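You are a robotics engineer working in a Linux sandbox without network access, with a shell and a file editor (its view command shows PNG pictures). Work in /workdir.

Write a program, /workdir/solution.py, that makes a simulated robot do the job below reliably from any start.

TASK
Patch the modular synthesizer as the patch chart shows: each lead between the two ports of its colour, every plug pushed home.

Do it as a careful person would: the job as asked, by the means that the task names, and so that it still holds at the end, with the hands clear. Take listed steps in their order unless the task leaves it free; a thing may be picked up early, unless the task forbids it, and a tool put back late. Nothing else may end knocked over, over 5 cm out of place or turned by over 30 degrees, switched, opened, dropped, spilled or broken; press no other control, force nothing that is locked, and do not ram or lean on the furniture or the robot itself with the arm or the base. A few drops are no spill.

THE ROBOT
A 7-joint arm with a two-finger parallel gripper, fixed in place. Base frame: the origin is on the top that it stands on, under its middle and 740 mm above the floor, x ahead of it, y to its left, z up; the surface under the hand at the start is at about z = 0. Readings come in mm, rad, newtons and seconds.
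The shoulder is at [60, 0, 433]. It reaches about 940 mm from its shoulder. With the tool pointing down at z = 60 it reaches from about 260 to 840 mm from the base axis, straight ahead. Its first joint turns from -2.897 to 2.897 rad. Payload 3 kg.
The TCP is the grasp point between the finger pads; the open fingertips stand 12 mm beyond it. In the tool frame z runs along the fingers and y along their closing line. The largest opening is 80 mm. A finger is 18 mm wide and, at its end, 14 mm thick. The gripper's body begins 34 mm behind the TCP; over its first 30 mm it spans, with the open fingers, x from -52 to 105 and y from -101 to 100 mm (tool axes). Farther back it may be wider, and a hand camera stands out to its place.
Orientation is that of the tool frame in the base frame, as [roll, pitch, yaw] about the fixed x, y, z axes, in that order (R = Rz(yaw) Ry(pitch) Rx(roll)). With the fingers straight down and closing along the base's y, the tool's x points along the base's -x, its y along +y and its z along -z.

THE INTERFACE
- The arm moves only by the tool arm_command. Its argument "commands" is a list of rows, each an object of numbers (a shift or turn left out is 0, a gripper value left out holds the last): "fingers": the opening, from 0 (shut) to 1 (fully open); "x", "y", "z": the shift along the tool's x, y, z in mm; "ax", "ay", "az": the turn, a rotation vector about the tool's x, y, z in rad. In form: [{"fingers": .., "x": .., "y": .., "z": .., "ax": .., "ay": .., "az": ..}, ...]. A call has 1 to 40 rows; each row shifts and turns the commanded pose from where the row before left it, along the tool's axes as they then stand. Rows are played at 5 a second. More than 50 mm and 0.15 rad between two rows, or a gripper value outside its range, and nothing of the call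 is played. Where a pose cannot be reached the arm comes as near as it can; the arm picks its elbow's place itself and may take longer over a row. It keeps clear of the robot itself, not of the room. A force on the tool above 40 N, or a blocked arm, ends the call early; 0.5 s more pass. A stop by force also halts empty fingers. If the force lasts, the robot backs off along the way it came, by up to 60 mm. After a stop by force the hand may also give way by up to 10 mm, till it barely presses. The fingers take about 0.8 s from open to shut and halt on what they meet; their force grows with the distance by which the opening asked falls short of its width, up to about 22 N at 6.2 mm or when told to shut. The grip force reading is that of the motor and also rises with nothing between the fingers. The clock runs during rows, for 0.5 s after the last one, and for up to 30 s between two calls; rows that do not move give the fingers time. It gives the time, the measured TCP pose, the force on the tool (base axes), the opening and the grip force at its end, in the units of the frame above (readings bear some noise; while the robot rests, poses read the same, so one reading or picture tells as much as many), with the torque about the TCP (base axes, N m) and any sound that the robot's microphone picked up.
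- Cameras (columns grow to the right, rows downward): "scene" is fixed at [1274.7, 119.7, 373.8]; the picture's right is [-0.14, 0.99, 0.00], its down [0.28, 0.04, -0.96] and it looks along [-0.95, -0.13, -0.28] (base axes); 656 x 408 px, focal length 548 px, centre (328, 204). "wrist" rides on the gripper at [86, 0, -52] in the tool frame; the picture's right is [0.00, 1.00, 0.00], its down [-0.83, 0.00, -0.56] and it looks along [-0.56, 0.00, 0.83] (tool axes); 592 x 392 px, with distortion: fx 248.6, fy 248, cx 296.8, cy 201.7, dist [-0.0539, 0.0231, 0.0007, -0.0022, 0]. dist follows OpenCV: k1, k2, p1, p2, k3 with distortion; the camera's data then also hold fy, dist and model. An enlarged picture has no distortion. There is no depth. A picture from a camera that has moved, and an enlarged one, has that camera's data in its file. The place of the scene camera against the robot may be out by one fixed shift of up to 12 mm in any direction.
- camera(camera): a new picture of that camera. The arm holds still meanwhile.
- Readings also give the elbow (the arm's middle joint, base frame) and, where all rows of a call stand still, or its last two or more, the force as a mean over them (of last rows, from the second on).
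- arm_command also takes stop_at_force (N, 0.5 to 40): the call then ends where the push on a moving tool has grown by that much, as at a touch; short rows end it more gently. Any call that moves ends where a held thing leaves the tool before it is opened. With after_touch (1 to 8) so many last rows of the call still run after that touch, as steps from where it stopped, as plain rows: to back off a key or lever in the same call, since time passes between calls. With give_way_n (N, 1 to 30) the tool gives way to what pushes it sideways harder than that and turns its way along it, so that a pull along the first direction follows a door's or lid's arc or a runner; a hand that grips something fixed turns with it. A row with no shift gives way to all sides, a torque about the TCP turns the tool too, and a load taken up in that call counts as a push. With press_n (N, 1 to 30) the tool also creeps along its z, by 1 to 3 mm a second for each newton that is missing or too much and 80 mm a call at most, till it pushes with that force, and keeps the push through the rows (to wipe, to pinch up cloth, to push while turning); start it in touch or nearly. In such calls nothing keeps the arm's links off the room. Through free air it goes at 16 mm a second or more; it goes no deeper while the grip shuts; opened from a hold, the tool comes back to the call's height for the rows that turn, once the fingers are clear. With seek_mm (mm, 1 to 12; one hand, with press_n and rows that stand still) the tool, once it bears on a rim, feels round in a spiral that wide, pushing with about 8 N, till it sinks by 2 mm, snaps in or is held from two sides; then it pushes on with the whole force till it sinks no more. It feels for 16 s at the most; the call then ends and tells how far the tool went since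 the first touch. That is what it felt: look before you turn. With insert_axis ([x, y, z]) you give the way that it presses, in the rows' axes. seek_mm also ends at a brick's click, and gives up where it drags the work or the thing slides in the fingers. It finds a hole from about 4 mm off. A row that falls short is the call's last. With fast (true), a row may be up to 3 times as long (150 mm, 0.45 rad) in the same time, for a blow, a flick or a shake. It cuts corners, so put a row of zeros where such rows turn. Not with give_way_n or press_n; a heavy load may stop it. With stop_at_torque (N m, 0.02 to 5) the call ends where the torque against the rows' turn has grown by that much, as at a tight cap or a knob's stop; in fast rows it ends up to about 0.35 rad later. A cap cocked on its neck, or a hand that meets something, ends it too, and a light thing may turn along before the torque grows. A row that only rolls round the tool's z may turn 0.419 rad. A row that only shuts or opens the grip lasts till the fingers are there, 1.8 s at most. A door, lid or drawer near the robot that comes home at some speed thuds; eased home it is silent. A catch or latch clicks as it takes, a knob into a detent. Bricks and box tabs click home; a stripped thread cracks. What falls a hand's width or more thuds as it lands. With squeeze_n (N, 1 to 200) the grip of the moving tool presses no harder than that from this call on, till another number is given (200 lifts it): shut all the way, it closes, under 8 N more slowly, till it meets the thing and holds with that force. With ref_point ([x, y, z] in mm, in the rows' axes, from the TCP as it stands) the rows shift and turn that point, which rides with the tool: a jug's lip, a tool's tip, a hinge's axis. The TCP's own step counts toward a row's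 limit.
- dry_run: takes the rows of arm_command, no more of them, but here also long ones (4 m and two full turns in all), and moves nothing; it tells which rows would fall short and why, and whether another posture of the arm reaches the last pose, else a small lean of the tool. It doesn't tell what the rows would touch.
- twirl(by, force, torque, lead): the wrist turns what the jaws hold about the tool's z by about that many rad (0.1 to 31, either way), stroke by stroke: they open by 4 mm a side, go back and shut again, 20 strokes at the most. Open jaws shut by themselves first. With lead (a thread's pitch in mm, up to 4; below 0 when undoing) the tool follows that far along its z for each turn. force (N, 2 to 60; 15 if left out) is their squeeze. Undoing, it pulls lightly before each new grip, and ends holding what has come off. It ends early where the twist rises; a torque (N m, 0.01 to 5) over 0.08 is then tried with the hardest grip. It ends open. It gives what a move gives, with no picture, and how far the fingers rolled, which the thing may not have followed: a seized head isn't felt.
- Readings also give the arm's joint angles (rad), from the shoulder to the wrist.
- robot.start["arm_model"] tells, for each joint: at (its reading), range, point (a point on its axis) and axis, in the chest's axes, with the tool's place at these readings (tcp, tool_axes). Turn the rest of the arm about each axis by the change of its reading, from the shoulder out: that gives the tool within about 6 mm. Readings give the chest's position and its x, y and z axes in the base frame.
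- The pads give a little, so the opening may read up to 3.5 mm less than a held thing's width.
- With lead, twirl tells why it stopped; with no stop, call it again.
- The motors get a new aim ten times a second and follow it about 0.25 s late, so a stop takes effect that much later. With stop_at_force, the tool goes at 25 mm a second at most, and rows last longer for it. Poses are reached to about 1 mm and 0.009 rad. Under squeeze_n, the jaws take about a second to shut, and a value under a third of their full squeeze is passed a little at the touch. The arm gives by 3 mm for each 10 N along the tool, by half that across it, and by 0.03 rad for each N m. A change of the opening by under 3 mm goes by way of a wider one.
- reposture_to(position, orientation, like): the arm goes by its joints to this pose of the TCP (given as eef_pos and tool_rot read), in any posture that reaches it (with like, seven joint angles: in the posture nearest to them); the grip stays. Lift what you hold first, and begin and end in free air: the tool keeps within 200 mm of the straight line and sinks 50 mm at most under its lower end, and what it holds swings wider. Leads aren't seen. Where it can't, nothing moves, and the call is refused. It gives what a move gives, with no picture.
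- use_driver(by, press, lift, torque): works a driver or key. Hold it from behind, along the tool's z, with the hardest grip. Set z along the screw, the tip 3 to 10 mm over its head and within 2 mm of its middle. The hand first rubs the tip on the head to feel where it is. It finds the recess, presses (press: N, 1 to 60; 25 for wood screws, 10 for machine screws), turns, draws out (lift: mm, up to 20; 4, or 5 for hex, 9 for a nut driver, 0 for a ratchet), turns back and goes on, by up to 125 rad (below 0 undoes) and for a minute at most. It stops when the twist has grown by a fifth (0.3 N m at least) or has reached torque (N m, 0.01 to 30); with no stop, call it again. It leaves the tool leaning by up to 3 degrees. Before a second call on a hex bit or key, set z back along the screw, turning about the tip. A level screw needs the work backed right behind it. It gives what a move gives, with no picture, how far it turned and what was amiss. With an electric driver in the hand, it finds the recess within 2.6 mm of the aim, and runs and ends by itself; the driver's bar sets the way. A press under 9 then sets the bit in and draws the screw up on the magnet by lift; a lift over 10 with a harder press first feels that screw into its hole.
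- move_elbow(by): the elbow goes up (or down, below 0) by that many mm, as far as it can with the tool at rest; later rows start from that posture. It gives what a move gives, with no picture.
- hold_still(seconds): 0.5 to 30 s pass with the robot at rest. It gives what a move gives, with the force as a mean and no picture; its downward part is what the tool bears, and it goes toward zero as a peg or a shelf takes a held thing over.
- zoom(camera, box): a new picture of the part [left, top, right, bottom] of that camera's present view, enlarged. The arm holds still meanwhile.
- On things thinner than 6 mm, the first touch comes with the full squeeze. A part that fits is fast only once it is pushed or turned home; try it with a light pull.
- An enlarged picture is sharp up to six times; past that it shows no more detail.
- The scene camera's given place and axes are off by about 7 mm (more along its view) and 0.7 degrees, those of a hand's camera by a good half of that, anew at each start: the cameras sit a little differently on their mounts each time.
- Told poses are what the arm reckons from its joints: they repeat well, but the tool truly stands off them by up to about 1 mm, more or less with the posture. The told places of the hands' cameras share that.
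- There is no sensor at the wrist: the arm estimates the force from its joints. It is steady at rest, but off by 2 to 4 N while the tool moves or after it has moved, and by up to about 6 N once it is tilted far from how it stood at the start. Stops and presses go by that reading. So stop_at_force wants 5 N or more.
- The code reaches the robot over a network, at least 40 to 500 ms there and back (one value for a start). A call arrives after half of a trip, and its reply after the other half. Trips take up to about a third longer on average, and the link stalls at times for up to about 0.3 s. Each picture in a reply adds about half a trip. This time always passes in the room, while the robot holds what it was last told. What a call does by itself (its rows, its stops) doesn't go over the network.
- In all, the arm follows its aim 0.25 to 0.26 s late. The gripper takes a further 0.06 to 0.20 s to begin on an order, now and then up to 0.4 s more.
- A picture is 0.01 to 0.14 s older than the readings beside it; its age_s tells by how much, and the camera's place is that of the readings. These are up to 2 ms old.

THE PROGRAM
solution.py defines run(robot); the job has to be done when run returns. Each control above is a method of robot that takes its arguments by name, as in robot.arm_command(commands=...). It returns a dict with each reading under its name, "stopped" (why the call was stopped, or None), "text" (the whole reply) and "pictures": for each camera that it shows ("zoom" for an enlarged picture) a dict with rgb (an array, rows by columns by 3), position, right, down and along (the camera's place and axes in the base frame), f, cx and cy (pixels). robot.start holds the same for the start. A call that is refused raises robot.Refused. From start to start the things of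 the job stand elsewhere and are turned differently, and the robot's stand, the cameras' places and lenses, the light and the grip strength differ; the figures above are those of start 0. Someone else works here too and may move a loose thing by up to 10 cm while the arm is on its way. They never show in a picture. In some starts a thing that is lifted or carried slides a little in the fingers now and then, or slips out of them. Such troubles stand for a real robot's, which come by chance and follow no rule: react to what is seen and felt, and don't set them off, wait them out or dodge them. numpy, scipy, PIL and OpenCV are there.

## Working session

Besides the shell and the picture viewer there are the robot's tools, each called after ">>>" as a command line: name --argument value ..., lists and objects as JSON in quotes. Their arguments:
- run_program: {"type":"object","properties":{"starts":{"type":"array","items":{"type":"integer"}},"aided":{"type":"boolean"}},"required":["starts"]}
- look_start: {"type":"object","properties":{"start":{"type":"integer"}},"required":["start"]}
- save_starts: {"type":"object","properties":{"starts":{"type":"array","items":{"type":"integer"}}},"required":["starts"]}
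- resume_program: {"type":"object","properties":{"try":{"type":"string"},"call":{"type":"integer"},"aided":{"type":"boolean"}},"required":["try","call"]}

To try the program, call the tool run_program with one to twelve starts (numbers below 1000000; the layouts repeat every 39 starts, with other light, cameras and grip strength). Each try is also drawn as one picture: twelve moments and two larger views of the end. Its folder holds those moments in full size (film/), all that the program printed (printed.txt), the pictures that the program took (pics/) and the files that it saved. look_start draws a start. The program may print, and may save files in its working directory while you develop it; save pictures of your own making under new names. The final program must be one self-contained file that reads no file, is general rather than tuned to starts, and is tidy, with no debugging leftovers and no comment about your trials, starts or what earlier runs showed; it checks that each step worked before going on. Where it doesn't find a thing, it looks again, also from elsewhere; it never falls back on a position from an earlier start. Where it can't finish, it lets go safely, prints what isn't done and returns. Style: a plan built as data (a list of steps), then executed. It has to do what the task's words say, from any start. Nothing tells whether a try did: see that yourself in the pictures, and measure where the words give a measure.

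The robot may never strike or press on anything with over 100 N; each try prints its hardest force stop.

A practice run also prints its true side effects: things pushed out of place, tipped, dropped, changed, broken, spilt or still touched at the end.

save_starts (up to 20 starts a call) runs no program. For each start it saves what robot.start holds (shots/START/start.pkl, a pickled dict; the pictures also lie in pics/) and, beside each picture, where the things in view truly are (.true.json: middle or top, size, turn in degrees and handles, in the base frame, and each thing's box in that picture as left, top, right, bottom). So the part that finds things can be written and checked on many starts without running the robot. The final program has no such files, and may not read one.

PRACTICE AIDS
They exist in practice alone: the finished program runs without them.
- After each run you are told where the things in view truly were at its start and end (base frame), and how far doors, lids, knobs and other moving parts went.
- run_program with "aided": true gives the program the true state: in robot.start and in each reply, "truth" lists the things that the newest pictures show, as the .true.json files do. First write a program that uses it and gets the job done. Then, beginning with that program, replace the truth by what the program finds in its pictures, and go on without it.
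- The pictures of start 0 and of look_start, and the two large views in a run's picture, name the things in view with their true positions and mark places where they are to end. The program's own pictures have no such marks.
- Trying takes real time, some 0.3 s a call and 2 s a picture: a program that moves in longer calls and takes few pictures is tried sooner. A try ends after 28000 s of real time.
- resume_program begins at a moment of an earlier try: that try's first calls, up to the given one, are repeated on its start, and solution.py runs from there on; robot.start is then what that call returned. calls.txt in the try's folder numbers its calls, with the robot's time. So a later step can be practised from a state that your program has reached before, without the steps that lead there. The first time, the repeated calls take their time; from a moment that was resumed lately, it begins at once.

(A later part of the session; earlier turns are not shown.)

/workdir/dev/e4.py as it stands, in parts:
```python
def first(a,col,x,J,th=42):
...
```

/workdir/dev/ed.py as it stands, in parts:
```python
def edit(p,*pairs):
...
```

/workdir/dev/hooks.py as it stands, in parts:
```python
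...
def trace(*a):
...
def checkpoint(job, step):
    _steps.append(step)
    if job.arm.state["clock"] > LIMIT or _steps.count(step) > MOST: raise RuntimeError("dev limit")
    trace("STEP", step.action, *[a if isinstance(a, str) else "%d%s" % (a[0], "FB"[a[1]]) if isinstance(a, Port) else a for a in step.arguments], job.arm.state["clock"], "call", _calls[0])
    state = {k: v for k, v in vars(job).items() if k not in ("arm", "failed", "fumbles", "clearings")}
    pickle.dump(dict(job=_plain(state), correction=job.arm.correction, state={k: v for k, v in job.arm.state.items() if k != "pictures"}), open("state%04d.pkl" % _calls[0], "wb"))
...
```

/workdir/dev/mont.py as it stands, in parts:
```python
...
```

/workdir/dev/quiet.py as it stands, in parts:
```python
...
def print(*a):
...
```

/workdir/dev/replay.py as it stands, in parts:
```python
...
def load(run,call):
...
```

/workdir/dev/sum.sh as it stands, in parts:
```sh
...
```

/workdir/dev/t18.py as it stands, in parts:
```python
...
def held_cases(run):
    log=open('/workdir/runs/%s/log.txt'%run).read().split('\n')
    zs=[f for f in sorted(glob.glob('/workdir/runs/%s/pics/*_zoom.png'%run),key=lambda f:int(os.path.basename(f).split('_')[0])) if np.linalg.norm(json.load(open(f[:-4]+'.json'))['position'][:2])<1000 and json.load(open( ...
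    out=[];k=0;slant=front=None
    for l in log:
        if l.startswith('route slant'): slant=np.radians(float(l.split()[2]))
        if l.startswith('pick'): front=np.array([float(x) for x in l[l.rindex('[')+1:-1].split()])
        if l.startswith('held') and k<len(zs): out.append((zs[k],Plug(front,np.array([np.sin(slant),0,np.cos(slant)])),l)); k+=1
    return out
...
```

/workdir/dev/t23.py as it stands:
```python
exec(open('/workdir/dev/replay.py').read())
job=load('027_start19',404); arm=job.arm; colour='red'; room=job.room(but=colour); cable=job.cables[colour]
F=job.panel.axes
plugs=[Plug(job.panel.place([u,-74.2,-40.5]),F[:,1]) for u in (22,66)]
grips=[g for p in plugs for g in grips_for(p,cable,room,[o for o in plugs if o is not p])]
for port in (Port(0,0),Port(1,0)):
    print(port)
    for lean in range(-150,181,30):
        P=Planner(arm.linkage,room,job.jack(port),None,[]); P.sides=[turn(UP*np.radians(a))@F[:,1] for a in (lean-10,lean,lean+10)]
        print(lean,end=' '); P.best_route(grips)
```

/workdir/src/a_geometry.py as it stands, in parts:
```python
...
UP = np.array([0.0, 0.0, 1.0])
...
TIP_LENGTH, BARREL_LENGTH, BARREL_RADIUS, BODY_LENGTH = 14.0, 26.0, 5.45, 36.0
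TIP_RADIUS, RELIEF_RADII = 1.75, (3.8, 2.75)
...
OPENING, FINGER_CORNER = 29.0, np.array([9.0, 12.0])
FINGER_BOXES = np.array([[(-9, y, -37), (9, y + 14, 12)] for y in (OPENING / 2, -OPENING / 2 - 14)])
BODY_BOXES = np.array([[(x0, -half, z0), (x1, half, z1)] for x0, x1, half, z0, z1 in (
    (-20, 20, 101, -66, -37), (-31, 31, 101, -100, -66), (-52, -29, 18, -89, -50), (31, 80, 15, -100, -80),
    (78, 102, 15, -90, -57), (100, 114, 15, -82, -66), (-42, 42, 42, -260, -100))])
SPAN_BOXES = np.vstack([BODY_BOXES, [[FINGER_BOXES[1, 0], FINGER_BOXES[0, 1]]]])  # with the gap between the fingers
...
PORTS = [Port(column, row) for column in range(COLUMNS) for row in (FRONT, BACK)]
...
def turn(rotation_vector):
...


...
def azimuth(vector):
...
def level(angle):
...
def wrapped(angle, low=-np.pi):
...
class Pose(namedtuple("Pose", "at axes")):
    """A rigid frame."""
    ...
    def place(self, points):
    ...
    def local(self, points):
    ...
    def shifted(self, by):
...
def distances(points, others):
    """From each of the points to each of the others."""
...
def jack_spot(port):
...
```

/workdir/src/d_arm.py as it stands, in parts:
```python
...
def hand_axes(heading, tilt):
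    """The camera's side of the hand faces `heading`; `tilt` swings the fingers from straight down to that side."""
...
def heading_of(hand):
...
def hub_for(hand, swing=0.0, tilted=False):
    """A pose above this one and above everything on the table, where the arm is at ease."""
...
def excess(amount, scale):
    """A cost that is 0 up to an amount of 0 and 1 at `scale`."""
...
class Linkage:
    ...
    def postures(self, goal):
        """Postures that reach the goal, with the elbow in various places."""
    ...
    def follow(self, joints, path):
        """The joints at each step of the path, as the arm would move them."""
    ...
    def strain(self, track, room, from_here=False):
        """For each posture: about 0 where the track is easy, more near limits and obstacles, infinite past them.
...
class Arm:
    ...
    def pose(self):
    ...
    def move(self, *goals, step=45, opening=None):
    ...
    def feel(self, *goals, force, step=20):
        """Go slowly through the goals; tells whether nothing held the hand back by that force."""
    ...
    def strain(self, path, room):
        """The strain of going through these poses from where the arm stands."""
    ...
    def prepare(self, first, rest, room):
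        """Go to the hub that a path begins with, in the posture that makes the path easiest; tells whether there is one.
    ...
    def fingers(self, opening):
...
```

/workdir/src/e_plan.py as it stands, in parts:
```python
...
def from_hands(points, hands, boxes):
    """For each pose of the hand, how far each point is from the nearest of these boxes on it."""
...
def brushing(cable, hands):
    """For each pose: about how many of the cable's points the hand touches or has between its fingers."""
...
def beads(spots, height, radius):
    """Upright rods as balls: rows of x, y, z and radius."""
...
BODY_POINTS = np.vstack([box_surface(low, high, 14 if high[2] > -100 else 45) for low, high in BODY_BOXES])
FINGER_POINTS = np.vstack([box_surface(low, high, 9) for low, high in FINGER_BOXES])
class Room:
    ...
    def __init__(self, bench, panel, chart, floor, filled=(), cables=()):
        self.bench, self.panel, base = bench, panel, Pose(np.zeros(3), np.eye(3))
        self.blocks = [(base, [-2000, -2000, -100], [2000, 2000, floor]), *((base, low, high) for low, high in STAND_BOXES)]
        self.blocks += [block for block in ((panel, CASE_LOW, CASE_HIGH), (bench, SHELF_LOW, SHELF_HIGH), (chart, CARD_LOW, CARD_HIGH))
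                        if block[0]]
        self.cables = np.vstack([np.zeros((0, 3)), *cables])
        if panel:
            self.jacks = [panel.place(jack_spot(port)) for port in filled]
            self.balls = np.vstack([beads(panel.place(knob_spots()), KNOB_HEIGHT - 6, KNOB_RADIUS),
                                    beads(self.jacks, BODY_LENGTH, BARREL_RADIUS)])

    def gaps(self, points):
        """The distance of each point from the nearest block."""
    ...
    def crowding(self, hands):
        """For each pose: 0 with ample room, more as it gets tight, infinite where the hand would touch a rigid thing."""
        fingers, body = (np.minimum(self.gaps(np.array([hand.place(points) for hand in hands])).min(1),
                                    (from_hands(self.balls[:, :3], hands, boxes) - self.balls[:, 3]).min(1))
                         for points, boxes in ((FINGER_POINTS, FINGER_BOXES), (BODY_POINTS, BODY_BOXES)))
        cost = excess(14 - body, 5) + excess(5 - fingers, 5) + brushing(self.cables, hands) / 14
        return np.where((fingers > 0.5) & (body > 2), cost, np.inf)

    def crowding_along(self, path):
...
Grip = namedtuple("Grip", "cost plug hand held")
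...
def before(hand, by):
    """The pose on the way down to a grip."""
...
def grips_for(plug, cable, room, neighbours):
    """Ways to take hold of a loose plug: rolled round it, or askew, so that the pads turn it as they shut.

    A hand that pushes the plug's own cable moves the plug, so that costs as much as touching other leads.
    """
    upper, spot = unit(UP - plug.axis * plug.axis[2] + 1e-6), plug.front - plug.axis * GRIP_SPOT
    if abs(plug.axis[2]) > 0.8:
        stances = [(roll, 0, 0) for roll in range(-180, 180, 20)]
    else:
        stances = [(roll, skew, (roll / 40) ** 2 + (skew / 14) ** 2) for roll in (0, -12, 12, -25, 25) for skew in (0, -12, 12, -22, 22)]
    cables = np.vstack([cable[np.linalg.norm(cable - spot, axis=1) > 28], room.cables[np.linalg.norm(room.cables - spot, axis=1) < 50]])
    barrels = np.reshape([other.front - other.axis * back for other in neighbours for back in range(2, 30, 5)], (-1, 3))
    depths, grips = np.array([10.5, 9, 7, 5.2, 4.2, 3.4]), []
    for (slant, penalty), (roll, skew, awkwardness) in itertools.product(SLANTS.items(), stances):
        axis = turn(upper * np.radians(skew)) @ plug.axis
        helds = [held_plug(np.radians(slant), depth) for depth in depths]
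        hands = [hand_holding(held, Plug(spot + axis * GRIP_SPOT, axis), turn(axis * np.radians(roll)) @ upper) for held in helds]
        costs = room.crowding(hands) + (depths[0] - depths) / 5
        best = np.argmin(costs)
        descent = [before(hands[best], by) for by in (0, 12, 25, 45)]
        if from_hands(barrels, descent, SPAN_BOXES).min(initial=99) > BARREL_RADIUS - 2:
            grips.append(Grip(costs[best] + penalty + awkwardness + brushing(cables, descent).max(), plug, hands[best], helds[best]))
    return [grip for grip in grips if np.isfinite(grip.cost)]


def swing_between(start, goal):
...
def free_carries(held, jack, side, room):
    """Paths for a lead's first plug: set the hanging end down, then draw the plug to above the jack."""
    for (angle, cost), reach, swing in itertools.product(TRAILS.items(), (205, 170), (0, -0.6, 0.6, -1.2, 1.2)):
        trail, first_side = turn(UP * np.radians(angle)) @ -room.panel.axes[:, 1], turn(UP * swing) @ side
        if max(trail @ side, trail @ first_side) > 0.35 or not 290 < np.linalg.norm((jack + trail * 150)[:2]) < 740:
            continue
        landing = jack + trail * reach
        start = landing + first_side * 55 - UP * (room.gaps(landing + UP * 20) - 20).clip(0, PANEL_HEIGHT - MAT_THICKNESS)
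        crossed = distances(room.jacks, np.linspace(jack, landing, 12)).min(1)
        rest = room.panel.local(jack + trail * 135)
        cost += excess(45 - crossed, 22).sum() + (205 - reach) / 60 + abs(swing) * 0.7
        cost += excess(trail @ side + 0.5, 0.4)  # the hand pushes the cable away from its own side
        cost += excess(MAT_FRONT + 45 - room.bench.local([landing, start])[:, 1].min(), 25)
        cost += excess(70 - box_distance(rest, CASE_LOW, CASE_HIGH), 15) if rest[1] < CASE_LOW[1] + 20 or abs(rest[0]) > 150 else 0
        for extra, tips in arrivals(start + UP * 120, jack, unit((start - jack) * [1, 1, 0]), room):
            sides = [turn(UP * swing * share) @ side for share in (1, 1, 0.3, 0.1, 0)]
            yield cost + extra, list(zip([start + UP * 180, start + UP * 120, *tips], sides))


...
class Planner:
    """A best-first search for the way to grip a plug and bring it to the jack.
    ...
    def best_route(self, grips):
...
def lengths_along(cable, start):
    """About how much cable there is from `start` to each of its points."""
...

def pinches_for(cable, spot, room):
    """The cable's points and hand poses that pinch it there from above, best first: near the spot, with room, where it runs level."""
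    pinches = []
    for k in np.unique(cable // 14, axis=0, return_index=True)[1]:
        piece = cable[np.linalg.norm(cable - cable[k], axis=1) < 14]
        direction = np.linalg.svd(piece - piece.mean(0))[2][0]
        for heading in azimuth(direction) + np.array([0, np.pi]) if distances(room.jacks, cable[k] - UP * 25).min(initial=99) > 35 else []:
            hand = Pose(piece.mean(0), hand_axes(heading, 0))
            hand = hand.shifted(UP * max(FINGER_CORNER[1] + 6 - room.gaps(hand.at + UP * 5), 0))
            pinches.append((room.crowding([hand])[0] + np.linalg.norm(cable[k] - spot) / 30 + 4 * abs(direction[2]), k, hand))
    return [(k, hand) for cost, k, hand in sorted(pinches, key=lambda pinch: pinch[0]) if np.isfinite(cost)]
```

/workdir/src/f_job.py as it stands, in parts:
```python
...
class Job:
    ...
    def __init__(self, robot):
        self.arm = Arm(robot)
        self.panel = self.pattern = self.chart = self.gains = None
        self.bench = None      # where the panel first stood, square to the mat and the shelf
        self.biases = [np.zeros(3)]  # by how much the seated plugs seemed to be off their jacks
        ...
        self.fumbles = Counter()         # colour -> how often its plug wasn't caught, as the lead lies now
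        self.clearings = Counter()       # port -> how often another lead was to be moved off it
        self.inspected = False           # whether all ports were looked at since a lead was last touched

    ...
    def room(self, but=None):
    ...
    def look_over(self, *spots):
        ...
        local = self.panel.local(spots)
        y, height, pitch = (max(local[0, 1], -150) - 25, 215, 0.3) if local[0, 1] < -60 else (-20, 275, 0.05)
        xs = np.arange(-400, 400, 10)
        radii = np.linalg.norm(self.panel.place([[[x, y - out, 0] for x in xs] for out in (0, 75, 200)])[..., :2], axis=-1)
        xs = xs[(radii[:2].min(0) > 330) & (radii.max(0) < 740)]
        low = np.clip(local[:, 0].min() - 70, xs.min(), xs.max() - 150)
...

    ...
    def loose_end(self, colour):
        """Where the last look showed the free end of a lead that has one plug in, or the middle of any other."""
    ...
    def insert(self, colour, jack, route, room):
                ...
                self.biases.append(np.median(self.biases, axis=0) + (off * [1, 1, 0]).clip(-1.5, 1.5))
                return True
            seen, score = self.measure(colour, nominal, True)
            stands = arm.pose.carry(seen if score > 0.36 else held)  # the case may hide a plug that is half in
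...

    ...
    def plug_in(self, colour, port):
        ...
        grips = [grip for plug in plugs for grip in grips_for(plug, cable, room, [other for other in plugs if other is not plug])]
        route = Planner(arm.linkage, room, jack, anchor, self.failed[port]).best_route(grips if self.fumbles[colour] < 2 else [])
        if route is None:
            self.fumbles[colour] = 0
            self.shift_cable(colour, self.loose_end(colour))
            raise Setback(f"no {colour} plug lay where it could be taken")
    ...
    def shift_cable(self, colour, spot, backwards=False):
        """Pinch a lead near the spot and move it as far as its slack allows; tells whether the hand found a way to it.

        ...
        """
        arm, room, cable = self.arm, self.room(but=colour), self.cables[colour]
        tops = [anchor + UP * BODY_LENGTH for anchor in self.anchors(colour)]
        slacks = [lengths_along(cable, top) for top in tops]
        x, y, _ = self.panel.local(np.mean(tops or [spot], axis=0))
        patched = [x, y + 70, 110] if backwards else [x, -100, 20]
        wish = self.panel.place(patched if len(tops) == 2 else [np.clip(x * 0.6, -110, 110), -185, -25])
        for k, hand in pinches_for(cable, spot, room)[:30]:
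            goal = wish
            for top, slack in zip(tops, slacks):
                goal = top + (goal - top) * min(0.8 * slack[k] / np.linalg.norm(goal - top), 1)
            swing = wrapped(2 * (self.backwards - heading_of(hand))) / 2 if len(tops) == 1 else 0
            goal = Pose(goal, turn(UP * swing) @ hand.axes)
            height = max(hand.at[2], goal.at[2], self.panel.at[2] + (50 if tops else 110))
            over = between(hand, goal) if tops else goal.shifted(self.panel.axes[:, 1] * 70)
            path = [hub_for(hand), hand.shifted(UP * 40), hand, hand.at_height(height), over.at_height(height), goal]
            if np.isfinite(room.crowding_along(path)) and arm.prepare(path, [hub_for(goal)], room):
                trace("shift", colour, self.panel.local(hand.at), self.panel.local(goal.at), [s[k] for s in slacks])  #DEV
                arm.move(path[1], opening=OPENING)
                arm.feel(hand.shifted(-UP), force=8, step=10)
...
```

```bash
cd /workdir; cat > /tmp/e.py <<'E'
exec(open('dev/ed.py').read())
edit('src/e_plan.py',
("""        fingers, body = (np.minimum(self.gaps(np.array([hand.place(points) for hand in hands])).min(1),
                                    (from_hands(self.balls[:, :3], hands, boxes) - self.balls[:, 3]).min(1))
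                         for points, boxes in ((FINGER_POINTS, FINGER_BOXES), (BODY_POINTS, BODY_BOXES)))""",
"""        fingers, body = (np.minimum(self.gaps(np.array([hand.place(points) for hand in hands])).min(1),
                                    (from_hands(self.balls[:, :3], hands, boxes) - self.balls[:, 3]).min(1))
                         for points, boxes in ((FINGER_POINTS, SPAN_BOXES[-1:]), (BODY_POINTS, BODY_BOXES)))"""),
("""        if from_hands(barrels, descent, SPAN_BOXES).min(initial=99) > BARREL_RADIUS - 2:
            grips.append(Grip(costs[best] + penalty + awkwardness + brushing(cables, descent).max(), plug, hands[best], helds[best]))
    return [grip for grip in grips if np.isfinite(grip.cost)]""",
"""        touching = brushing(cables, descent).max() + excess(BARREL_RADIUS + 2.5 - from_hands(barrels, descent, SPAN_BOXES).min(initial=99), 1)
        grips.append(Grip(costs[best] + penalty + awkwardness + touching, plug, hands[best], helds[best]))
    return grips"""),
("""        cost += excess(trail @ side + 0.5, 0.4)  # the hand pushes the cable away from its own side
""","""        # The hand pushes the cable away from its own side; if that is to the back, the cable drags the free end along.
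        cost += excess(trail @ side + 0.5, 0.4) + excess(-side @ room.panel.axes[:, 1], 0.2)
"""),
(("def pinches_for(", "if np.isfinite(cost)]"), '''def hand_down(spot, heading):
    """The hand pointing down; high up near the robot's base it leans outwards, or the elbow would fold too far."""
    lean = np.clip((400 - np.linalg.norm(spot[:2])) / 150, 0, 0.5) * np.clip((spot[2] - 75) / 30, 0, 1)
    return Pose(spot, turn(np.cross(UP, level(azimuth(spot))) * lean) @ hand_axes(heading, 0))


def pinches_for(cable, spot, room):
    """The cable's points, with a place and a heading to pinch it there, best first: near the spot, with room, where it runs level."""
    pinches = []
    for k in np.unique(cable // 14, axis=0, return_index=True)[1]:
        piece = cable[np.linalg.norm(cable - cable[k], axis=1) < 14]
        at, direction = piece.mean(0), np.linalg.svd(piece - piece.mean(0))[2][0]
        at = at + UP * max(FINGER_CORNER[1] + 6 - room.gaps(at + UP * 5), 0)
        cost = np.linalg.norm(at - spot) / 30 + 4 * abs(direction[2])
        for heading in azimuth(direction) + np.array([0, np.pi]) if distances(room.jacks, cable[k] - UP * 25).min(initial=99) > 35 else []:
            pinches.append((cost + room.crowding([hand_down(at, heading)])[0], k, at, heading))
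    return [pinch[1:] for pinch in sorted(pinches, key=lambda pinch: pinch[0]) if np.isfinite(pinch[0])]


def shifts_for(cable, spot, tops, wish, room):
    """Paths from a hub that pinch a lead near the spot and move it towards `wish`, as far as its slack from the `tops` allows.

    A lead with one plug in is swung round that plug, so that its free end points away from it.
    """
    slacks = [lengths_along(cable, top) for top in tops]
    for k, at, heading in pinches_for(cable, spot, room)[:20]:
        goal, swings = wish, [0]
        for top, slack in zip(tops, slacks):
            goal = top + (goal - top) * min(0.8 * slack[k] / np.linalg.norm(goal - top), 1)
        over = (at + goal) / 2 if tops else goal + room.panel.axes[:, 1] * 70
        if len(tops) == 1:
            near = np.linalg.norm(cable - cable[k], axis=1) < 20
            onwards = (slacks[0][near] - slacks[0][near].mean()) @ cable[near]
            swings = wrapped(azimuth(goal - tops[0]) - azimuth(onwards)) * np.array([0.9, 0.45])
            over = tops[0] + level(azimuth(over - tops[0])) * min(np.linalg.norm([at, goal] - tops[0], axis=1))
        height = max(at[2], goal[2], room.panel.at[2] + (50 if tops else 110))
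        for swing in swings:
            hand = hand_down(at, heading)
            path = [hub_for(hand), before(hand, 40), hand, hand_down(np.r_[at[:2], height], heading),
                    hand_down(np.r_[over[:2], height], heading + swing / 2), hand_down(goal, heading + swing)]
            if np.isfinite(room.crowding_along(path)):
                yield path'''))
edit('src/f_job.py',
(("        slacks = [lengths_along(cable, top) for top in tops]\n        x, y, _", "                return True\n        return False"),
'''        x, y, _ = self.panel.local(np.mean(tops or [spot], axis=0))
        patched = [x, y + 70, 110] if backwards else [x, -100, 20]
        wish = self.panel.place(patched if len(tops) == 2 else [np.clip(x * 0.6, -110, 110), -185, -25])
        for path in shifts_for(self.cables[colour], spot, tops, wish, room):
            if arm.prepare(path, [hub_for(path[-1])], room):
                trace("shift", colour, self.panel.local(path[2].at), self.panel.local(path[-1].at), "swing %.1f" % swing_between(path[2], path[-1]))  #DEV
                arm.move(path[1], opening=OPENING)
                arm.feel(path[2].shifted(-UP), force=8, step=10)
                arm.fingers(0)
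                trace("pinch", arm.opening)  #DEV
                if arm.opening > 1:
                    arm.feel(*path[3:], force=7)
                    self.whereabouts[colour] = arm.pose.at
                return True
        return False'''),
("arm, room, cable = self.arm, self.room(but=colour), self.cables[colour]\n        tops","arm, room = self.arm, self.room(but=colour)\n        tops"),
("""        y, height, pitch = (max(local[0, 1], -150) - 25, 215, 0.3) if local[0, 1] < -60 else (-20, 275, 0.05)
""","""        y, height, pitch, nearest = (max(local[0, 1], -150) - 25, 215, 0.3, 330) if local[0, 1] < -60 else (-20, 275, 0.05, 365)
"""),
("radii[:2].min(0) > 330","radii[:2].min(0) > nearest"),
("""        route = Planner(arm.linkage, room, jack, anchor, self.failed[port]).best_route(grips if self.fumbles[colour] < 2 else [])
        if route is None:
            self.fumbles[colour] = 0
""","""        grips = [grip for grip in grips if grip.cost < 12 * (1 + self.shifts[colour]) and self.fumbles[colour] < 2]
        route = Planner(arm.linkage, room, jack, anchor, self.failed[port]).best_route(grips)
        if route is None:
            self.fumbles[colour] = 0
            self.shifts[colour] += 1
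"""),
("""        self.clearings = Counter() ""","""        self.shifts = Counter()          # colour -> how often it was to be laid anew; poorer grips will do then
        self.clearings = Counter() """))
E
cat dev/ed.py; python3 /tmp/e.py; sed -i 's/"fumbles", "clearings"/"fumbles", "clearings", "shifts"/' dev/hooks.py; sed -n '/^def pinches_for/,$p' src/e_plan.py | tail -12; grep -n "def shift_cable" -A32 src/f_job.py
```

```text
def edit(p,*pairs):
    s=open(p).read()
    for a,b in pairs:
        if isinstance(a,tuple):
            i=s.index(a[0]); j=s.index(a[1],i) if a[1] else len(s); s=s[:i]+b+s[j:]
        else:
            assert s.count(a)==1,(a,s.count(a)); s=s.replace(a,b)
    open(p,'w').write(s)
        if len(tops) == 1:
            near = np.linalg.norm(cable - cable[k], axis=1) < 20
            onwards = (slacks[0][near] - slacks[0][near].mean()) @ cable[near]
            swings = wrapped(azimuth(goal - tops[0]) - azimuth(onwards)) * np.array([0.9, 0.45])
            over = tops[0] + level(azimuth(over - tops[0])) * min(np.linalg.norm([at, goal] - tops[0], axis=1))
        height = max(at[2], goal[2], room.panel.at[2] + (50 if tops else 110))
        for swing in swings:
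            hand = hand_down(at, heading)
            path = [hub_for(hand), before(hand, 40), hand, hand_down(np.r_[at[:2], height], heading),
                    hand_down(np.r_[over[:2], height], heading + swing / 2), hand_down(goal, heading + swing)]
            if np.isfinite(room.crowding_along(path)):
                yield pathif np.isfinite(cost)]
332:    def shift_cable(self, colour, spot, backwards=False):
333-        """Pinch a lead near the spot and move it as far as its slack allows; tells whether the hand found a way to it.
334-
335-        A patched lead goes up and back or else forwards, and any other to the mat in front.
336-        """
337-        arm, room = self.arm, self.room(but=colour)
338-        tops = [anchor + UP * BODY_LENGTH for anchor in self.anchors(colour)]
339-        x, y, _ = self.panel.local(np.mean(tops or [spot], axis=0))
340-        patched = [x, y + 70, 110] if backwards else [x, -100, 20]
341-        wish = self.panel.place(patched if len(tops) == 2 else [np.clip(x * 0.6, -110, 110), -185, -25])
342-        for path in shifts_for(self.cables[colour], spot, tops, wish, room):
343-            if arm.prepare(path, [hub_for(path[-1])], room):
344-                trace("shift", colour, self.panel.local(path[2].at), self.panel.local(path[-1].at), "swing %.1f" % swing_between(path[2], path[-1]))  #DEV
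345-                arm.move(path[1], opening=OPENING)
346-                arm.feel(path[2].shifted(-UP), force=8, step=10)
347-                arm.fingers(0)
348-                trace("pinch", arm.opening)  #DEV
349-                if arm.opening > 1:
350-                    arm.feel(*path[3:], force=7)
351-                    self.whereabouts[colour] = arm.pose.at
352-                return True
353-        return False                return True
354-        return False
355-
356-    def shed_cable(self, attempt, start, room):
357-        """Give a cable that has caught on the fingers some slack, and step aside from it: each time another way."""
358-        arm = self.arm
359-        pull = arm.pose.at - start.at
360-        slack = arm.pose.shifted(-pull * min(25 / (np.linalg.norm(pull) + 1e-6), 1))
361-        away, across = level(azimuth(-slack.axes[:, 2])), slack.axes[:, 1]
362-        steps = [slack.shifted(by) for by in (UP * 45, away * 45, across * 25 + UP * 15, UP * 15 - across * 25)]
363-        steps = [step for step in steps if np.isfinite(room.crowding_along([slack, step]))] or [slack]
364-        arm.feel(slack, steps[attempt % len(steps)], force=8)
```

```bash
cd /workdir; python3 - <<'E'
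exec(open('dev/ed.py').read())
edit('src/e_plan.py',("yield pathif np.isfinite(cost)]","yield path"))
edit('src/f_job.py',("        return False                return True\n        return False","        return False"))
E
tail -3 src/e_plan.py | cat -A | tail -3 | cut -c1-80; cat > dev/t22.py <<'E'
exec(open('/workdir/dev/replay.py').read())
run,call,colour=sys.argv[1],int(sys.argv[2]),sys.argv[3]
job=load(run,call); arm=job.arm; L=arm.linkage
spot=job.loose_end(colour); print('spot',job.panel.local(spot))
def prep(first,rest,room):
    path=first+rest; P0=L.postures(first[-1]); P=L.follow(P0,first[::-1])[-1]; c=L.strain(L.follow(P,path),room)
    print([job.panel.local(p.at).round() for p in (first[2],first[-2],first[-1])],'head %.2f %.2f'%(wrapped(heading_of(first[2])),wrapped(heading_of(first[-1]))),len(P),np.sort(c)[:2],'crowd %.1f'%room.crowding_along(first)); return False
arm.prepare=prep
job.shift_cable(colour,spot)
E
python3 dev/t22.py 027_start19 474 red | sed 's/array//g' | head -24; python3 dev/t23.py 2>&1 | head -14
```

```text
                    hand_down(np.r_[over[:2], height], heading + swing / 2), han
            if np.isfinite(room.crowding_along(path)):$
                yield path$
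spot [-182.98   47.88    2.12]
[([-169.,   35.,   58.]), ([-197.,  -15.,   58.]), ([-120.,  -72.,   17.])] head -1.14 1.61 19 [inf inf] crowd 0.1
[([-169.,   35.,   58.]), ([-197.,  -15.,   58.]), ([-120.,  -72.,   17.])] head 2.00 -1.54 22 [5.74  inf] crowd 0.1
[([-164.,   25.,   58.]), ([-186.,  -19.,   58.]), ([-123.,  -63.,   20.])] head -1.09 1.55 23 [inf inf] crowd 0.0
[([-164.,   25.,   58.]), ([-186.,  -19.,   58.]), ([-123.,  -63.,   20.])] head 2.05 -1.59 25 [4.39 5.81] crowd 0.1
[([-165.,   26.,   58.]), ([-188.,  -20.,   58.]), ([-123.,  -64.,   19.])] head -1.11 1.54 26 [inf inf] crowd 0.0
[([-165.,   26.,   58.]), ([-188.,  -20.,   58.]), ([-123.,  -64.,   19.])] head 2.03 -1.60 24 [4.19 6.54] crowd 0.1
[([-176.,   52.,   57.]), ([-209.,    0.,   57.]), ([-115.,  -85.,   12.])] head -1.25 1.54 20 [inf inf] crowd 0.2
[([-176.,   52.,   57.]), ([-209.,    0.,   57.]), ([-115.,  -85.,   12.])] head 1.89 -1.60 23 [inf inf] crowd 0.3
[([-176.,   52.,   57.]), ([-210.,   -2.,   57.]), ([-115.,  -86.,   11.])] head -1.25 1.54 21 [inf inf] crowd 0.2
[([-176.,   52.,   57.]), ([-210.,   -2.,   57.]), ([-115.,  -86.,   11.])] head 1.89 -1.60 23 [inf inf] crowd 0.3
[([-183.,   65.,   15.]), ([-192., -100.,   50.]), ([-104., -121.,   -1.])] head 1.45 1.76 17 [inf inf] crowd 1.5
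[([-183.,   65.,   15.]), ([-192., -100.,   50.]), ([-104., -121.,   -1.])] head 1.45 1.61 19 [inf inf] crowd 1.1
[([-183.,   65.,   15.]), ([-192., -100.,   50.]), ([-104., -121.,   -1.])] head -1.69 -1.38 21 [3.57  inf] crowd 1.5
[([-183.,   65.,   15.]), ([-192., -100.,   50.]), ([-104., -121.,   -1.])] head -1.69 -1.54 21 [3.57  inf] crowd 1.1
[([-183.,   68.,   21.]), ([-214.,  -82.,   50.]), ([-105., -117.,    0.])] head -1.61 -1.29 19 [7.17  inf] crowd 2.0
[([-183.,   68.,   21.]), ([-214.,  -82.,   50.]), ([-105., -117.,    0.])] head -1.61 -1.45 17 [6.42  inf] crowd 2.2
[([-183.,   68.,   21.]), ([-214.,  -82.,   50.]), ([-105., -117.,    0.])] head 1.54 1.86 14 [inf inf] crowd 2.0
[([-183.,   68.,   21.]), ([-214.,  -82.,   50.]), ([-105., -117.,    0.])] head 1.54 1.70 16 [inf inf] crowd 2.2
[([-181.,   66.,   48.]), ([-217.,   14.,   50.]), ([-112.,  -96.,    8.])] head -1.27 1.53 20 [inf inf] crowd 0.4
[([-181.,   66.,   48.]), ([-217.,   14.,   50.]), ([-112.,  -96.,    8.])] head 1.87 -1.61 22 [inf inf] crowd 0.7
Port(column=0, row=0)
-150 route slant 43 skew 0 lean -140 cost 32.5 grip 1.8 n 142 via [ -50. -192.   74.] [ -7. -29.  28.]
-120 route slant 40 skew 0 lean -120 cost 18.9 grip 2.9 n 133 via [ -48. -173.   74.] [ -8. -29.  28.]
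-90 route none 120 550
-60 route none 120 550
-30 route none 120 550
0 route none 120 550
30 route none 120 550
60 route none 127 550
90 route none 129 550
120 route slant 36 skew 0 lean 130 cost 27.3 grip 6.4 n 158 via [ 103. -180.   74.] [ 15. -26.  28.]
150 route slant -84 skew -0 lean 150 cost 37.1 grip 3.8 n 194 via [ 117. -193.   74.] [ 16. -26.  28.]
180 route slant 48 skew 0 lean 170 cost 40.2 grip 1.9 n 150 via [ 168. -157.   74.] [ 22. -20.  28.]
Port(column=1, row=0)
```

```bash
cd /workdir; python3 - <<'E'
exec(open('dev/ed.py').read())
edit('src/e_plan.py',("""                                    beads(self.jacks, BODY_LENGTH, BARREL_RADIUS)])""",
"""                                    beads(self.jacks, BARREL_LENGTH - 3, BARREL_RADIUS), beads(self.jacks, BODY_LENGTH - 4, RELIEF_RADII[1])])"""))
E
python3 dev/t23.py 2>&1 | grep -v none; dev/build.sh dev "in done setback snag" 027_start19 404
```

```text
Port(column=0, row=0)
-150 route slant 43 skew 0 lean -140 cost 29.5 grip 1.8 n 156 via [ -50. -192.   74.] [ -7. -29.  28.]
-120 route slant 40 skew 0 lean -110 cost 15.4 grip 2.9 n 147 via [ -49. -164.   74.] [ -9. -29.  28.]
-30 route slant 36 skew 0 lean -20 cost 15.6 grip 6.4 n 140 via [  45. -138.   74.] [  9. -29.  28.]
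0 route slant 36 skew 0 lean 10 cost 14.1 grip 6.4 n 173 via [ 125. -127.   74.] [ 21. -21.  28.]
120 route slant 36 skew 0 lean 130 cost 27.3 grip 6.4 n 158 via [ 103. -180.   74.] [ 15. -26.  28.]
150 route slant -84 skew -0 lean 150 cost 37.1 grip 3.8 n 194 via [ 117. -193.   74.] [ 16. -26.  28.]
180 route slant 48 skew 0 lean 170 cost 40.2 grip 1.9 n 150 via [ 168. -157.   74.] [ 22. -20.  28.]
Port(column=1, row=0)
-150 route slant 43 skew 0 lean -140 cost 28.5 grip 1.8 n 159 via [-110. -187.   74.] [-15. -26.  28.]
-120 route slant 36 skew 0 lean -110 cost 21.4 grip 6.4 n 143 via [ -93. -164.   74.] [-15. -26.  28.]
-30 route slant 36 skew 0 lean -20 cost 16.1 grip 6.4 n 138 via [  19. -118.   74.] [  5. -30.  28.]
0 route slant 40 skew 0 lean 0 cost 13.9 grip 2.9 n 143 via [  31. -125.   74.] [  7. -29.  28.]
90 route slant 43 skew 0 lean 80 cost 18.0 grip 1.8 n 150 via [   5. -126.   74.] [  1. -30.  28.]
120 route slant 40 skew 0 lean 120 cost 18.5 grip 2.9 n 156 via [  97. -172.   74.] [ 15. -26.  28.]
150 route slant 43 skew 0 lean 140 cost 26.2 grip 1.8 n 151 via [ 110. -187.   74.] [ 15. -26.  28.]
180 route slant 48 skew 0 lean 170 cost 39.9 grip 1.9 n 192 via [ 168. -157.   74.] [ 22. -20.  28.]
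1773 solution.py
```

>>> resume_program --try "027_start19" --call 404

```text
start 19: the program ran to its end; ended at 1418 s after 203 calls; force stops 0; side effects: none; picture: runs/028_start19/film.png
truly, at the start (base frame, mm): red patch lead middle [546.0, -69.0, 14.0]; red plug middle [525.0, 13.0, 17.0], turned -1.0 degrees; red plug middle [569.0, 12.0, 17.0], turned -1.0 degrees; yellow patch lead middle [282.0, -65.0, 14.0]; yellow plug middle [261.0, 16.0, 17.0], turned -1.0 degrees; yellow plug middle [305.0, 16.0, 17.0], turned -1.0 degrees; green patch lead middle [634.0, -70.0, 14.0]; green plug middle [613.0, 11.0, 17.0], turned -1.0 degrees; green plug middle [657.0, 11.0, 17.0], turned -1.0 degrees; blue patch lead middle [370.0, -66.0, 14.0]; blue plug middle [349.0, 15.0, 17.0], turned -1.0 degrees; blue plug middle [393.0, 14.0, 17.0], turned -1.0 degrees; orange patch lead middle [722.0, -71.0, 14.0]; orange plug middle [701.0, 10.0, 17.0], turned -1.0 degrees; orange plug middle [745.0, 9.0, 17.0], turned -1.0 degrees; purple patch lead middle [458.0, -67.0, 14.0]
truly, at the end (base frame, mm): red patch lead middle [356.0, -1.0, 79.0]; red plug middle [367.0, 81.0, 69.0], turned -71.0 degrees; red plug middle [361.0, -74.0, 17.0], turned -176.0 degrees; yellow patch lead middle [459.0, 96.0, 127.0]; yellow plug middle [422.0, 118.0, 68.0], turned -10.0 degrees; yellow plug middle [532.0, 79.0, 68.0], turned -168.0 degrees; green patch lead middle [417.0, 100.0, 112.0]; green plug middle [367.0, 119.0, 68.0], turned -14.0 degrees; green plug middle [477.0, 80.0, 68.0], turned 145.0 degrees; blue patch lead middle [540.0, 110.0, 140.0]; blue plug middle [587.0, 78.0, 68.0], turned -164.0 degrees; blue plug middle [477.0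, 118.0, 68.0], turned 70.0 degrees; orange patch lead middle [606.0, 84.0, 143.0]; orange plug middle [588.0, 116.0, 68.0], turned 16.0 degrees; orange plug middle [642.0, 77.0, 68.0], turned 6.0 degrees; purple patch lead middle [593.0, 99.0, 117.0]
plug_in: the red plug has slid too far in the fingers
plug_in: the yellow lead lay over the jack
plug_in: the way to the plug is out of reach
plug_in: the red plug has slid too far in the fingers
plug_in: the yellow lead lay over the jack
plug_in: no red plug lay where it could be taken
plug_in: no red plug lay where it could be taken
```

```bash
cd /workdir; dev/sum.sh 028_start19 900; python3 dev/mont.py /tmp/m.png 4 400 runs/028_start19/s*.png
```

```text
R0F t896 c404: s40 l0 c14.9 h28 {TROUBLE the red plug has slid too far in the fingers} [s1] {SETBACK the red plug has slid too far in the fingers} [s2]
R0F t984 c436: s36 l-110 c17.3 h28 p11S(-5.9) p18S!(-4.3) off[0.1 0.5 0.7] [s3]
R1F t1068 c467: {shift yellow [-71.84 -29.74 14. ] [-58.19 -33.59 28.93] swing 0.0} {pinch 3.1} {SETBACK the yellow lead lay over the jack} [s5]
R1F t1107 c484: s40 l-170 c14.4 h73 {SETBACK the way to the plug is out of reach} [s6]
R1F t1139 c494: s40 l-180 c17.6 h73 p11S(-7.6) p18-(-1.1) off[-0.0 3.9 5.0] {stands [-0.07 8.05 6.7 ] [ 0. 0.29 -0.96]} p11S(-12.7) p18-(0.0) off[ 2.9 -8.9 0.0] {stands [ 2.92 -21.5 2.18] [-0.01 -0.65 -0.76]} {TROUBLE the red plug has slid too far in the fingers} [s7] {SETBACK the red plug has slid too far in the fingers} [s8]
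R1F t1267 c533: {shift yellow [-76.05 -28.69 15.05] [-53.28 44.3 73.42] swing 0.0} {pinch 3.4} {SETBACK the yellow lead lay over the jack} [s9]
R1F t1306 c550: {route none 0 0} {shift red [-193.29 -33.97 73.1 ] [-119.36 -73.75 15.88] swing 1.3} {pinch 2.9} {SETBACK no red plug lay where it could be taken} [s10] {STOP stopped in row 8: the force on the tool changed by as much as was asked; the commanded pos [384.5 26.5 183.4] left [-0.22 0.28 41.6 ] [-1.3, 1.4, -1.3]} [s11] {STOP stopped in row 7: the force on the tool changed by as much as was asked; the commanded pos [383.3 26.2 299.8] left [0.65 0.34 1.2 ] [-1.5, -1.0, -3.6]} [s12] {HEARD ['heard: thud']}
R1F t1371 c582: {route none 0 0} {shift red [-144.44 -64.97 67.68] [-122.21 -65.16 19.04] swing 0.4} {pinch 2.1} {SETBACK no red plug lay where it could be taken} [s13] {RuntimeError: dev limit} {real time 2701.867}
```

View /tmp/m.png

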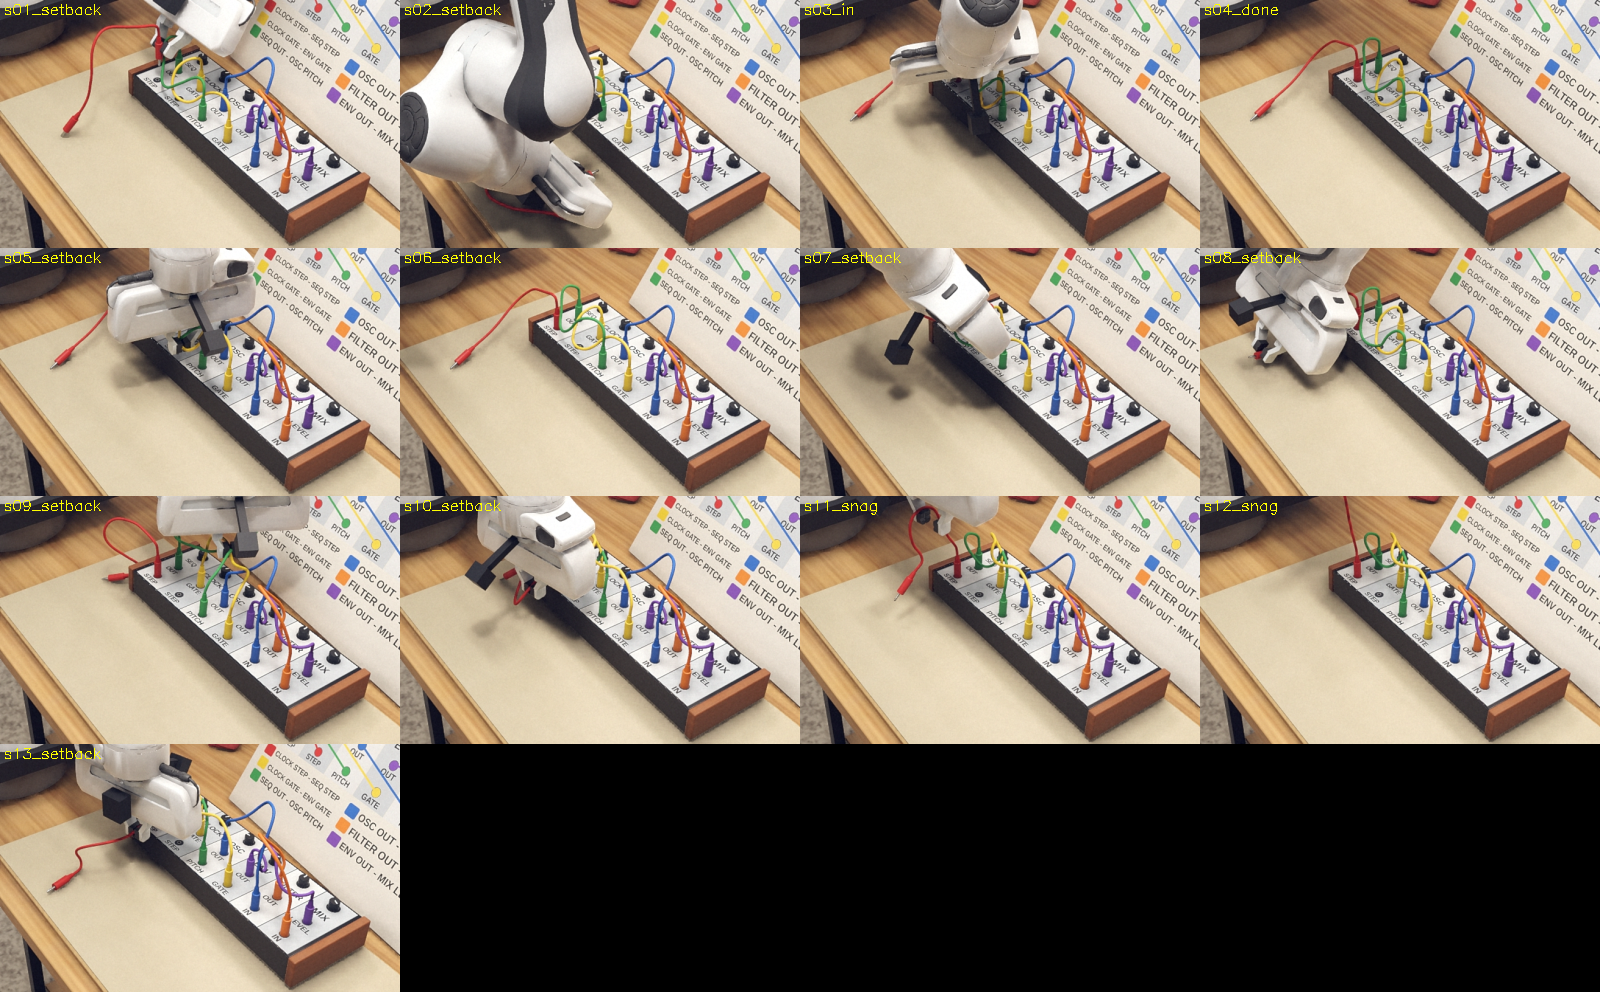

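```bash
cd /workdir; awk '/call 484/,/call 533/' runs/028_start19/log.txt | grep -v '  cand\|^rises\|^  rise' | cut -c1-200 | grep -v '^  move.*dq 0.0[0-5]'; ls runs/028_start19/pics/*zoom.png | sed 's/.*\///' | tr '\n' ' '; grep 'zoom' runs/028_start19/calls.txt | tail -22 | tr '\n' ';'
```

```text
STEP plug_in red 1F 1107.3 call 484
  prepare inf [1.13 1.28 1.49] 14
  reposture [-1.52  0.03  1.03  2.34  0.73  1.33  0.72] [ 0.05 -0.   -0.05 -0.01 -0.    0.    0.  ] None [ 0.51 -0.24  0.3 ]
follow 0.802
route slant 40 skew -21 lean -170 cost 14.4 grip 3.9 n 530 via [ 75. -40.  50.] [ 26. -14.  73.]
  prepare inf [3.9  5.33 5.63] 5
SETBACK the way to the plug is out of reach
snap 6 setback
STEP plug_in red 1F 1139.2 call 494
  prepare 0.323 [1.08 1.09 1.3 ] 17
  move [488. -89. 350.] 4 miss 1.1 F 3 [-1.47  0.02  0.98  2.34  0.74  1.33  0.72] dq 0.07
follow 0.805
route slant 40 skew -12 lean -180 cost 17.6 grip 3.0 n 734 via [ 67. -53.  50.] [ 23. -19.  73.]
  prepare inf [3.59 3.86 5.26] 4
  reposture [ 0.49 -0.57 -0.4   2.78 -0.54  1.41 -0.42] [-0.02  0.02  0.02 -0.01  0.01 -0.01 -0.01] None [ 0.39 -0.12  0.3 ]
pick red [-193.95 -161.21  -39.83] [ 0.21 -0.92 -0.32] refit [ 0.02 -0.13 -1.19] [1.   0.93 1.   1.  ] held [ 4.15  0.   22.38]
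grip 9.4 [-0.38 -0.12 -0.42]
  move [422.  69. 160.] 25 miss 0.7 F 2 [-1.19  0.5   1.1   2.73  0.81  0.35 -2.47] dq 0.08
held [ 0.9  -1.58  1.06] 0.43 0.574
press 11 4.5 stopped in row 3: it sank and bears again, or is held from two sides; the commanded pose is now the measured one ['the tool went since the first touch: [0.1, 2.7, -7.6]'] 9.1 [-0.2, -0.3,
press 18 1 None ['the tool went since the first touch: [0.1, 0.1, -1.1]'] 9.1 [-2.1, -4.3, 6.3]
seek [-0.07  3.94  5.08] False bias [ 0.01 -0.46  0.  ]
held [ 0.   -0.26  1.2 ] -15.47 0.431
stands [-0.07  8.05  6.7 ] [ 0.    0.29 -0.96]
held [ 0.4  -1.46  1.06] -8.308 0.516
press 11 4.5 stopped in row 3: it sank and bears again, or is held from two sides; the commanded pose is now the measured one ['the tool went since the first touch: [2.3, -8.7, -12.7]'] 9.1 [-0.9, -1.
press 18 1 None ['the tool went since the first touch: [-0.2, 0.3, 0.0]'] 9.1 [-0.6, -2.3, 7.4]
seek [ 2.93 -8.94  0.04] False bias [ 0.01 -0.46  0.  ]
held [2.65 0.1  1.  ] 31.942 0.417
stands [  2.92 -21.5    2.18] [-0.01 -0.65 -0.76]
held [1.84 0.68 1.06] 44.691 0.447
TROUBLE the red plug has slid too far in the fingers
snap 7 setback
SETBACK the red plug has slid too far in the fingers
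snap 8 setback
  withdraw 0 2.529
STEP plug_in red 1F 1267.1 call 533
453_zoom.png 477_zoom.png 478_zoom.png 483_zoom.png 508_zoom.png 514_zoom.png 518_zoom.png 533_zoom.png 545_zoom.png 563_zoom.png 570_zoom.png 572_zoom.png 578_zoom.png 580_zoom.png 581_zoom.png 584_zoom.png 602_zoom.png 630_zoom.png 633_zoom.png 636_zoom.png 660_zoom.png 396 872.8 s zoom;404 896.6 s zoom;427 953.7 s zoom;428 954.1 s zoom;433 971.3 s zoom;457 1043.0 s zoom;463 1058.6 s zoom;467 1068.8 s zoom;481 1098.7 s zoom;493 1138.0 s zoom;510 1182.6 s zoom;516 1208.8 s zoom;518 1210.3 s zoom;524 1247.2 s zoom;526 1248.6 s zoom;527 1249.0 s zoom;530 1255.5 s zoom;547 1299.5 s zoom;574 1352.2 s zoom;577 1358.8 s zoom;580 1367.2 s zoom;604 1408.5 s zoom;
```

```bash
cd /workdir; cd runs/028_start19/pics; python3 ../../../dev/mont.py /tmp/m.png 3 520 563_zoom.png 570_zoom.png 572_zoom.png 578_zoom.png 580_zoom.png 453_zoom.png
```

```text
(no output)
```

View /tmp/m.png

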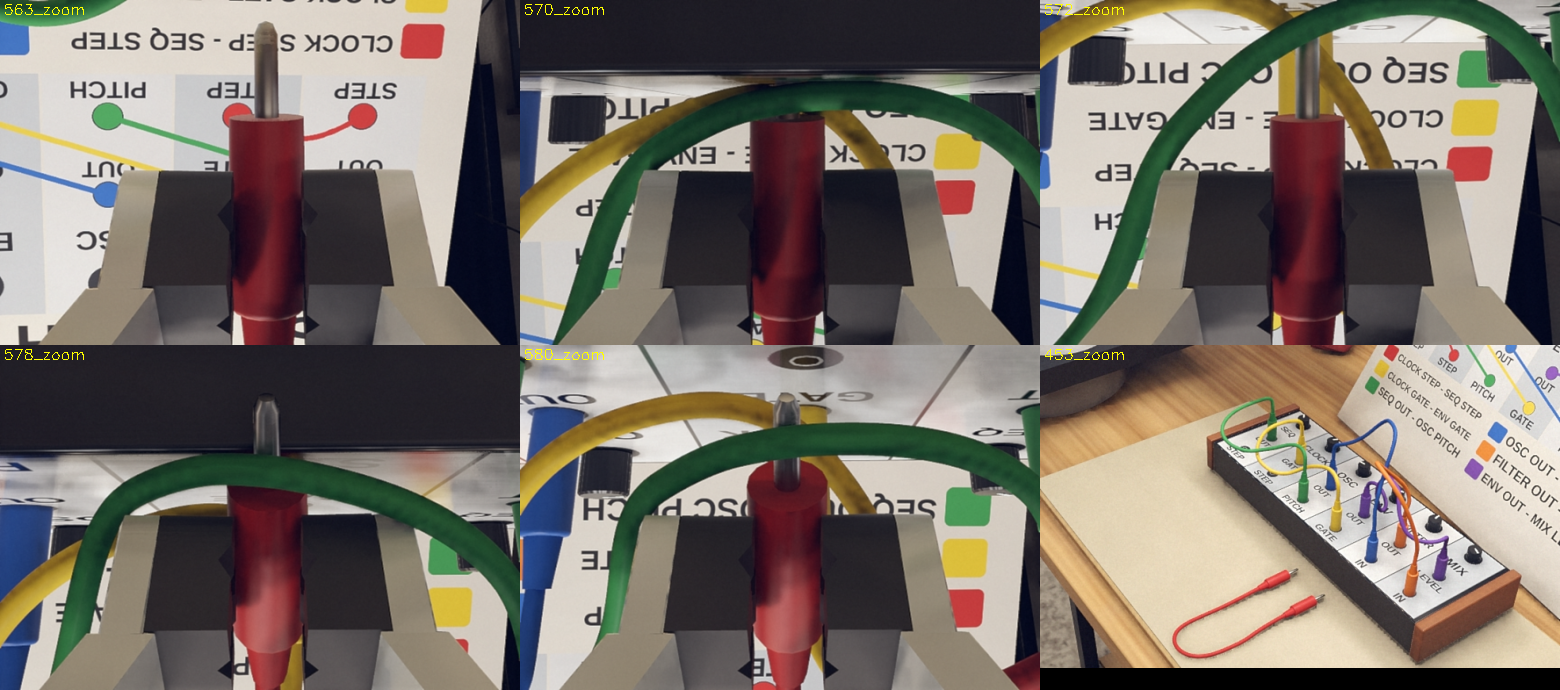

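```bash
cd /workdir; cat > dev/arch.py <<'E'
exec(open('/workdir/dev/replay.py').read())
import re
C=dict(red=(0,0,220),orange=(0,130,255),yellow=(0,200,220),green=(0,160,0),blue=(220,80,0),purple=(180,0,150))
tiles=[]
step=sys.argv[1]
for run in sys.argv[2:]:
    calls=[int(l.split()[-1]) for l in open('/workdir/runs/%s/log.txt'%run) if l.startswith('STEP')]
    names=[' '.join(l.split()[1:4]) for l in open('/workdir/runs/%s/log.txt'%run) if l.startswith('STEP')]
    ks=[k for k,n in enumerate(names) if step in n]
    if not ks: continue
    job=load(run,calls[ks[0]]); im=np.full((400,400,3),255,np.uint8)
    for p in PORTS: cv2.circle(im,(int(200+jack_spot(p)[0]),int(110-jack_spot(p)[1])),4,(0,0,0),-1 if p in job.filled else 1)
    cv2.rectangle(im,(21,27),(379,151),(0,0,0)); cv2.line(im,(0,380),(400,380),(0,0,0))
    for c,pts in job.cables.items():
        for x,y,z in job.panel.local(pts) if len(pts) else []:
            cv2.circle(im,(int(200+x),int(110-y)),2,C[c],-1)
            if z>-3: cv2.circle(im,(int(200+x),int(380-z)),2,C[c],-1)
    cv2.putText(im,run,(5,15),0,.5,(0,0,0)); tiles.append(im)
while len(tiles)%4: tiles.append(tiles[0]*0)
cv2.imwrite('/tmp/m.png',np.vstack([np.hstack(tiles[i:i+4]) for i in range(0,len(tiles),4)]))
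E
python3 dev/arch.py "red 1F" 025_start14 025_start15 025_start16 025_start21 025_start51 025_start77 024_start20 024_start28 024_start33 027_start19
```

```text
(no output)
```

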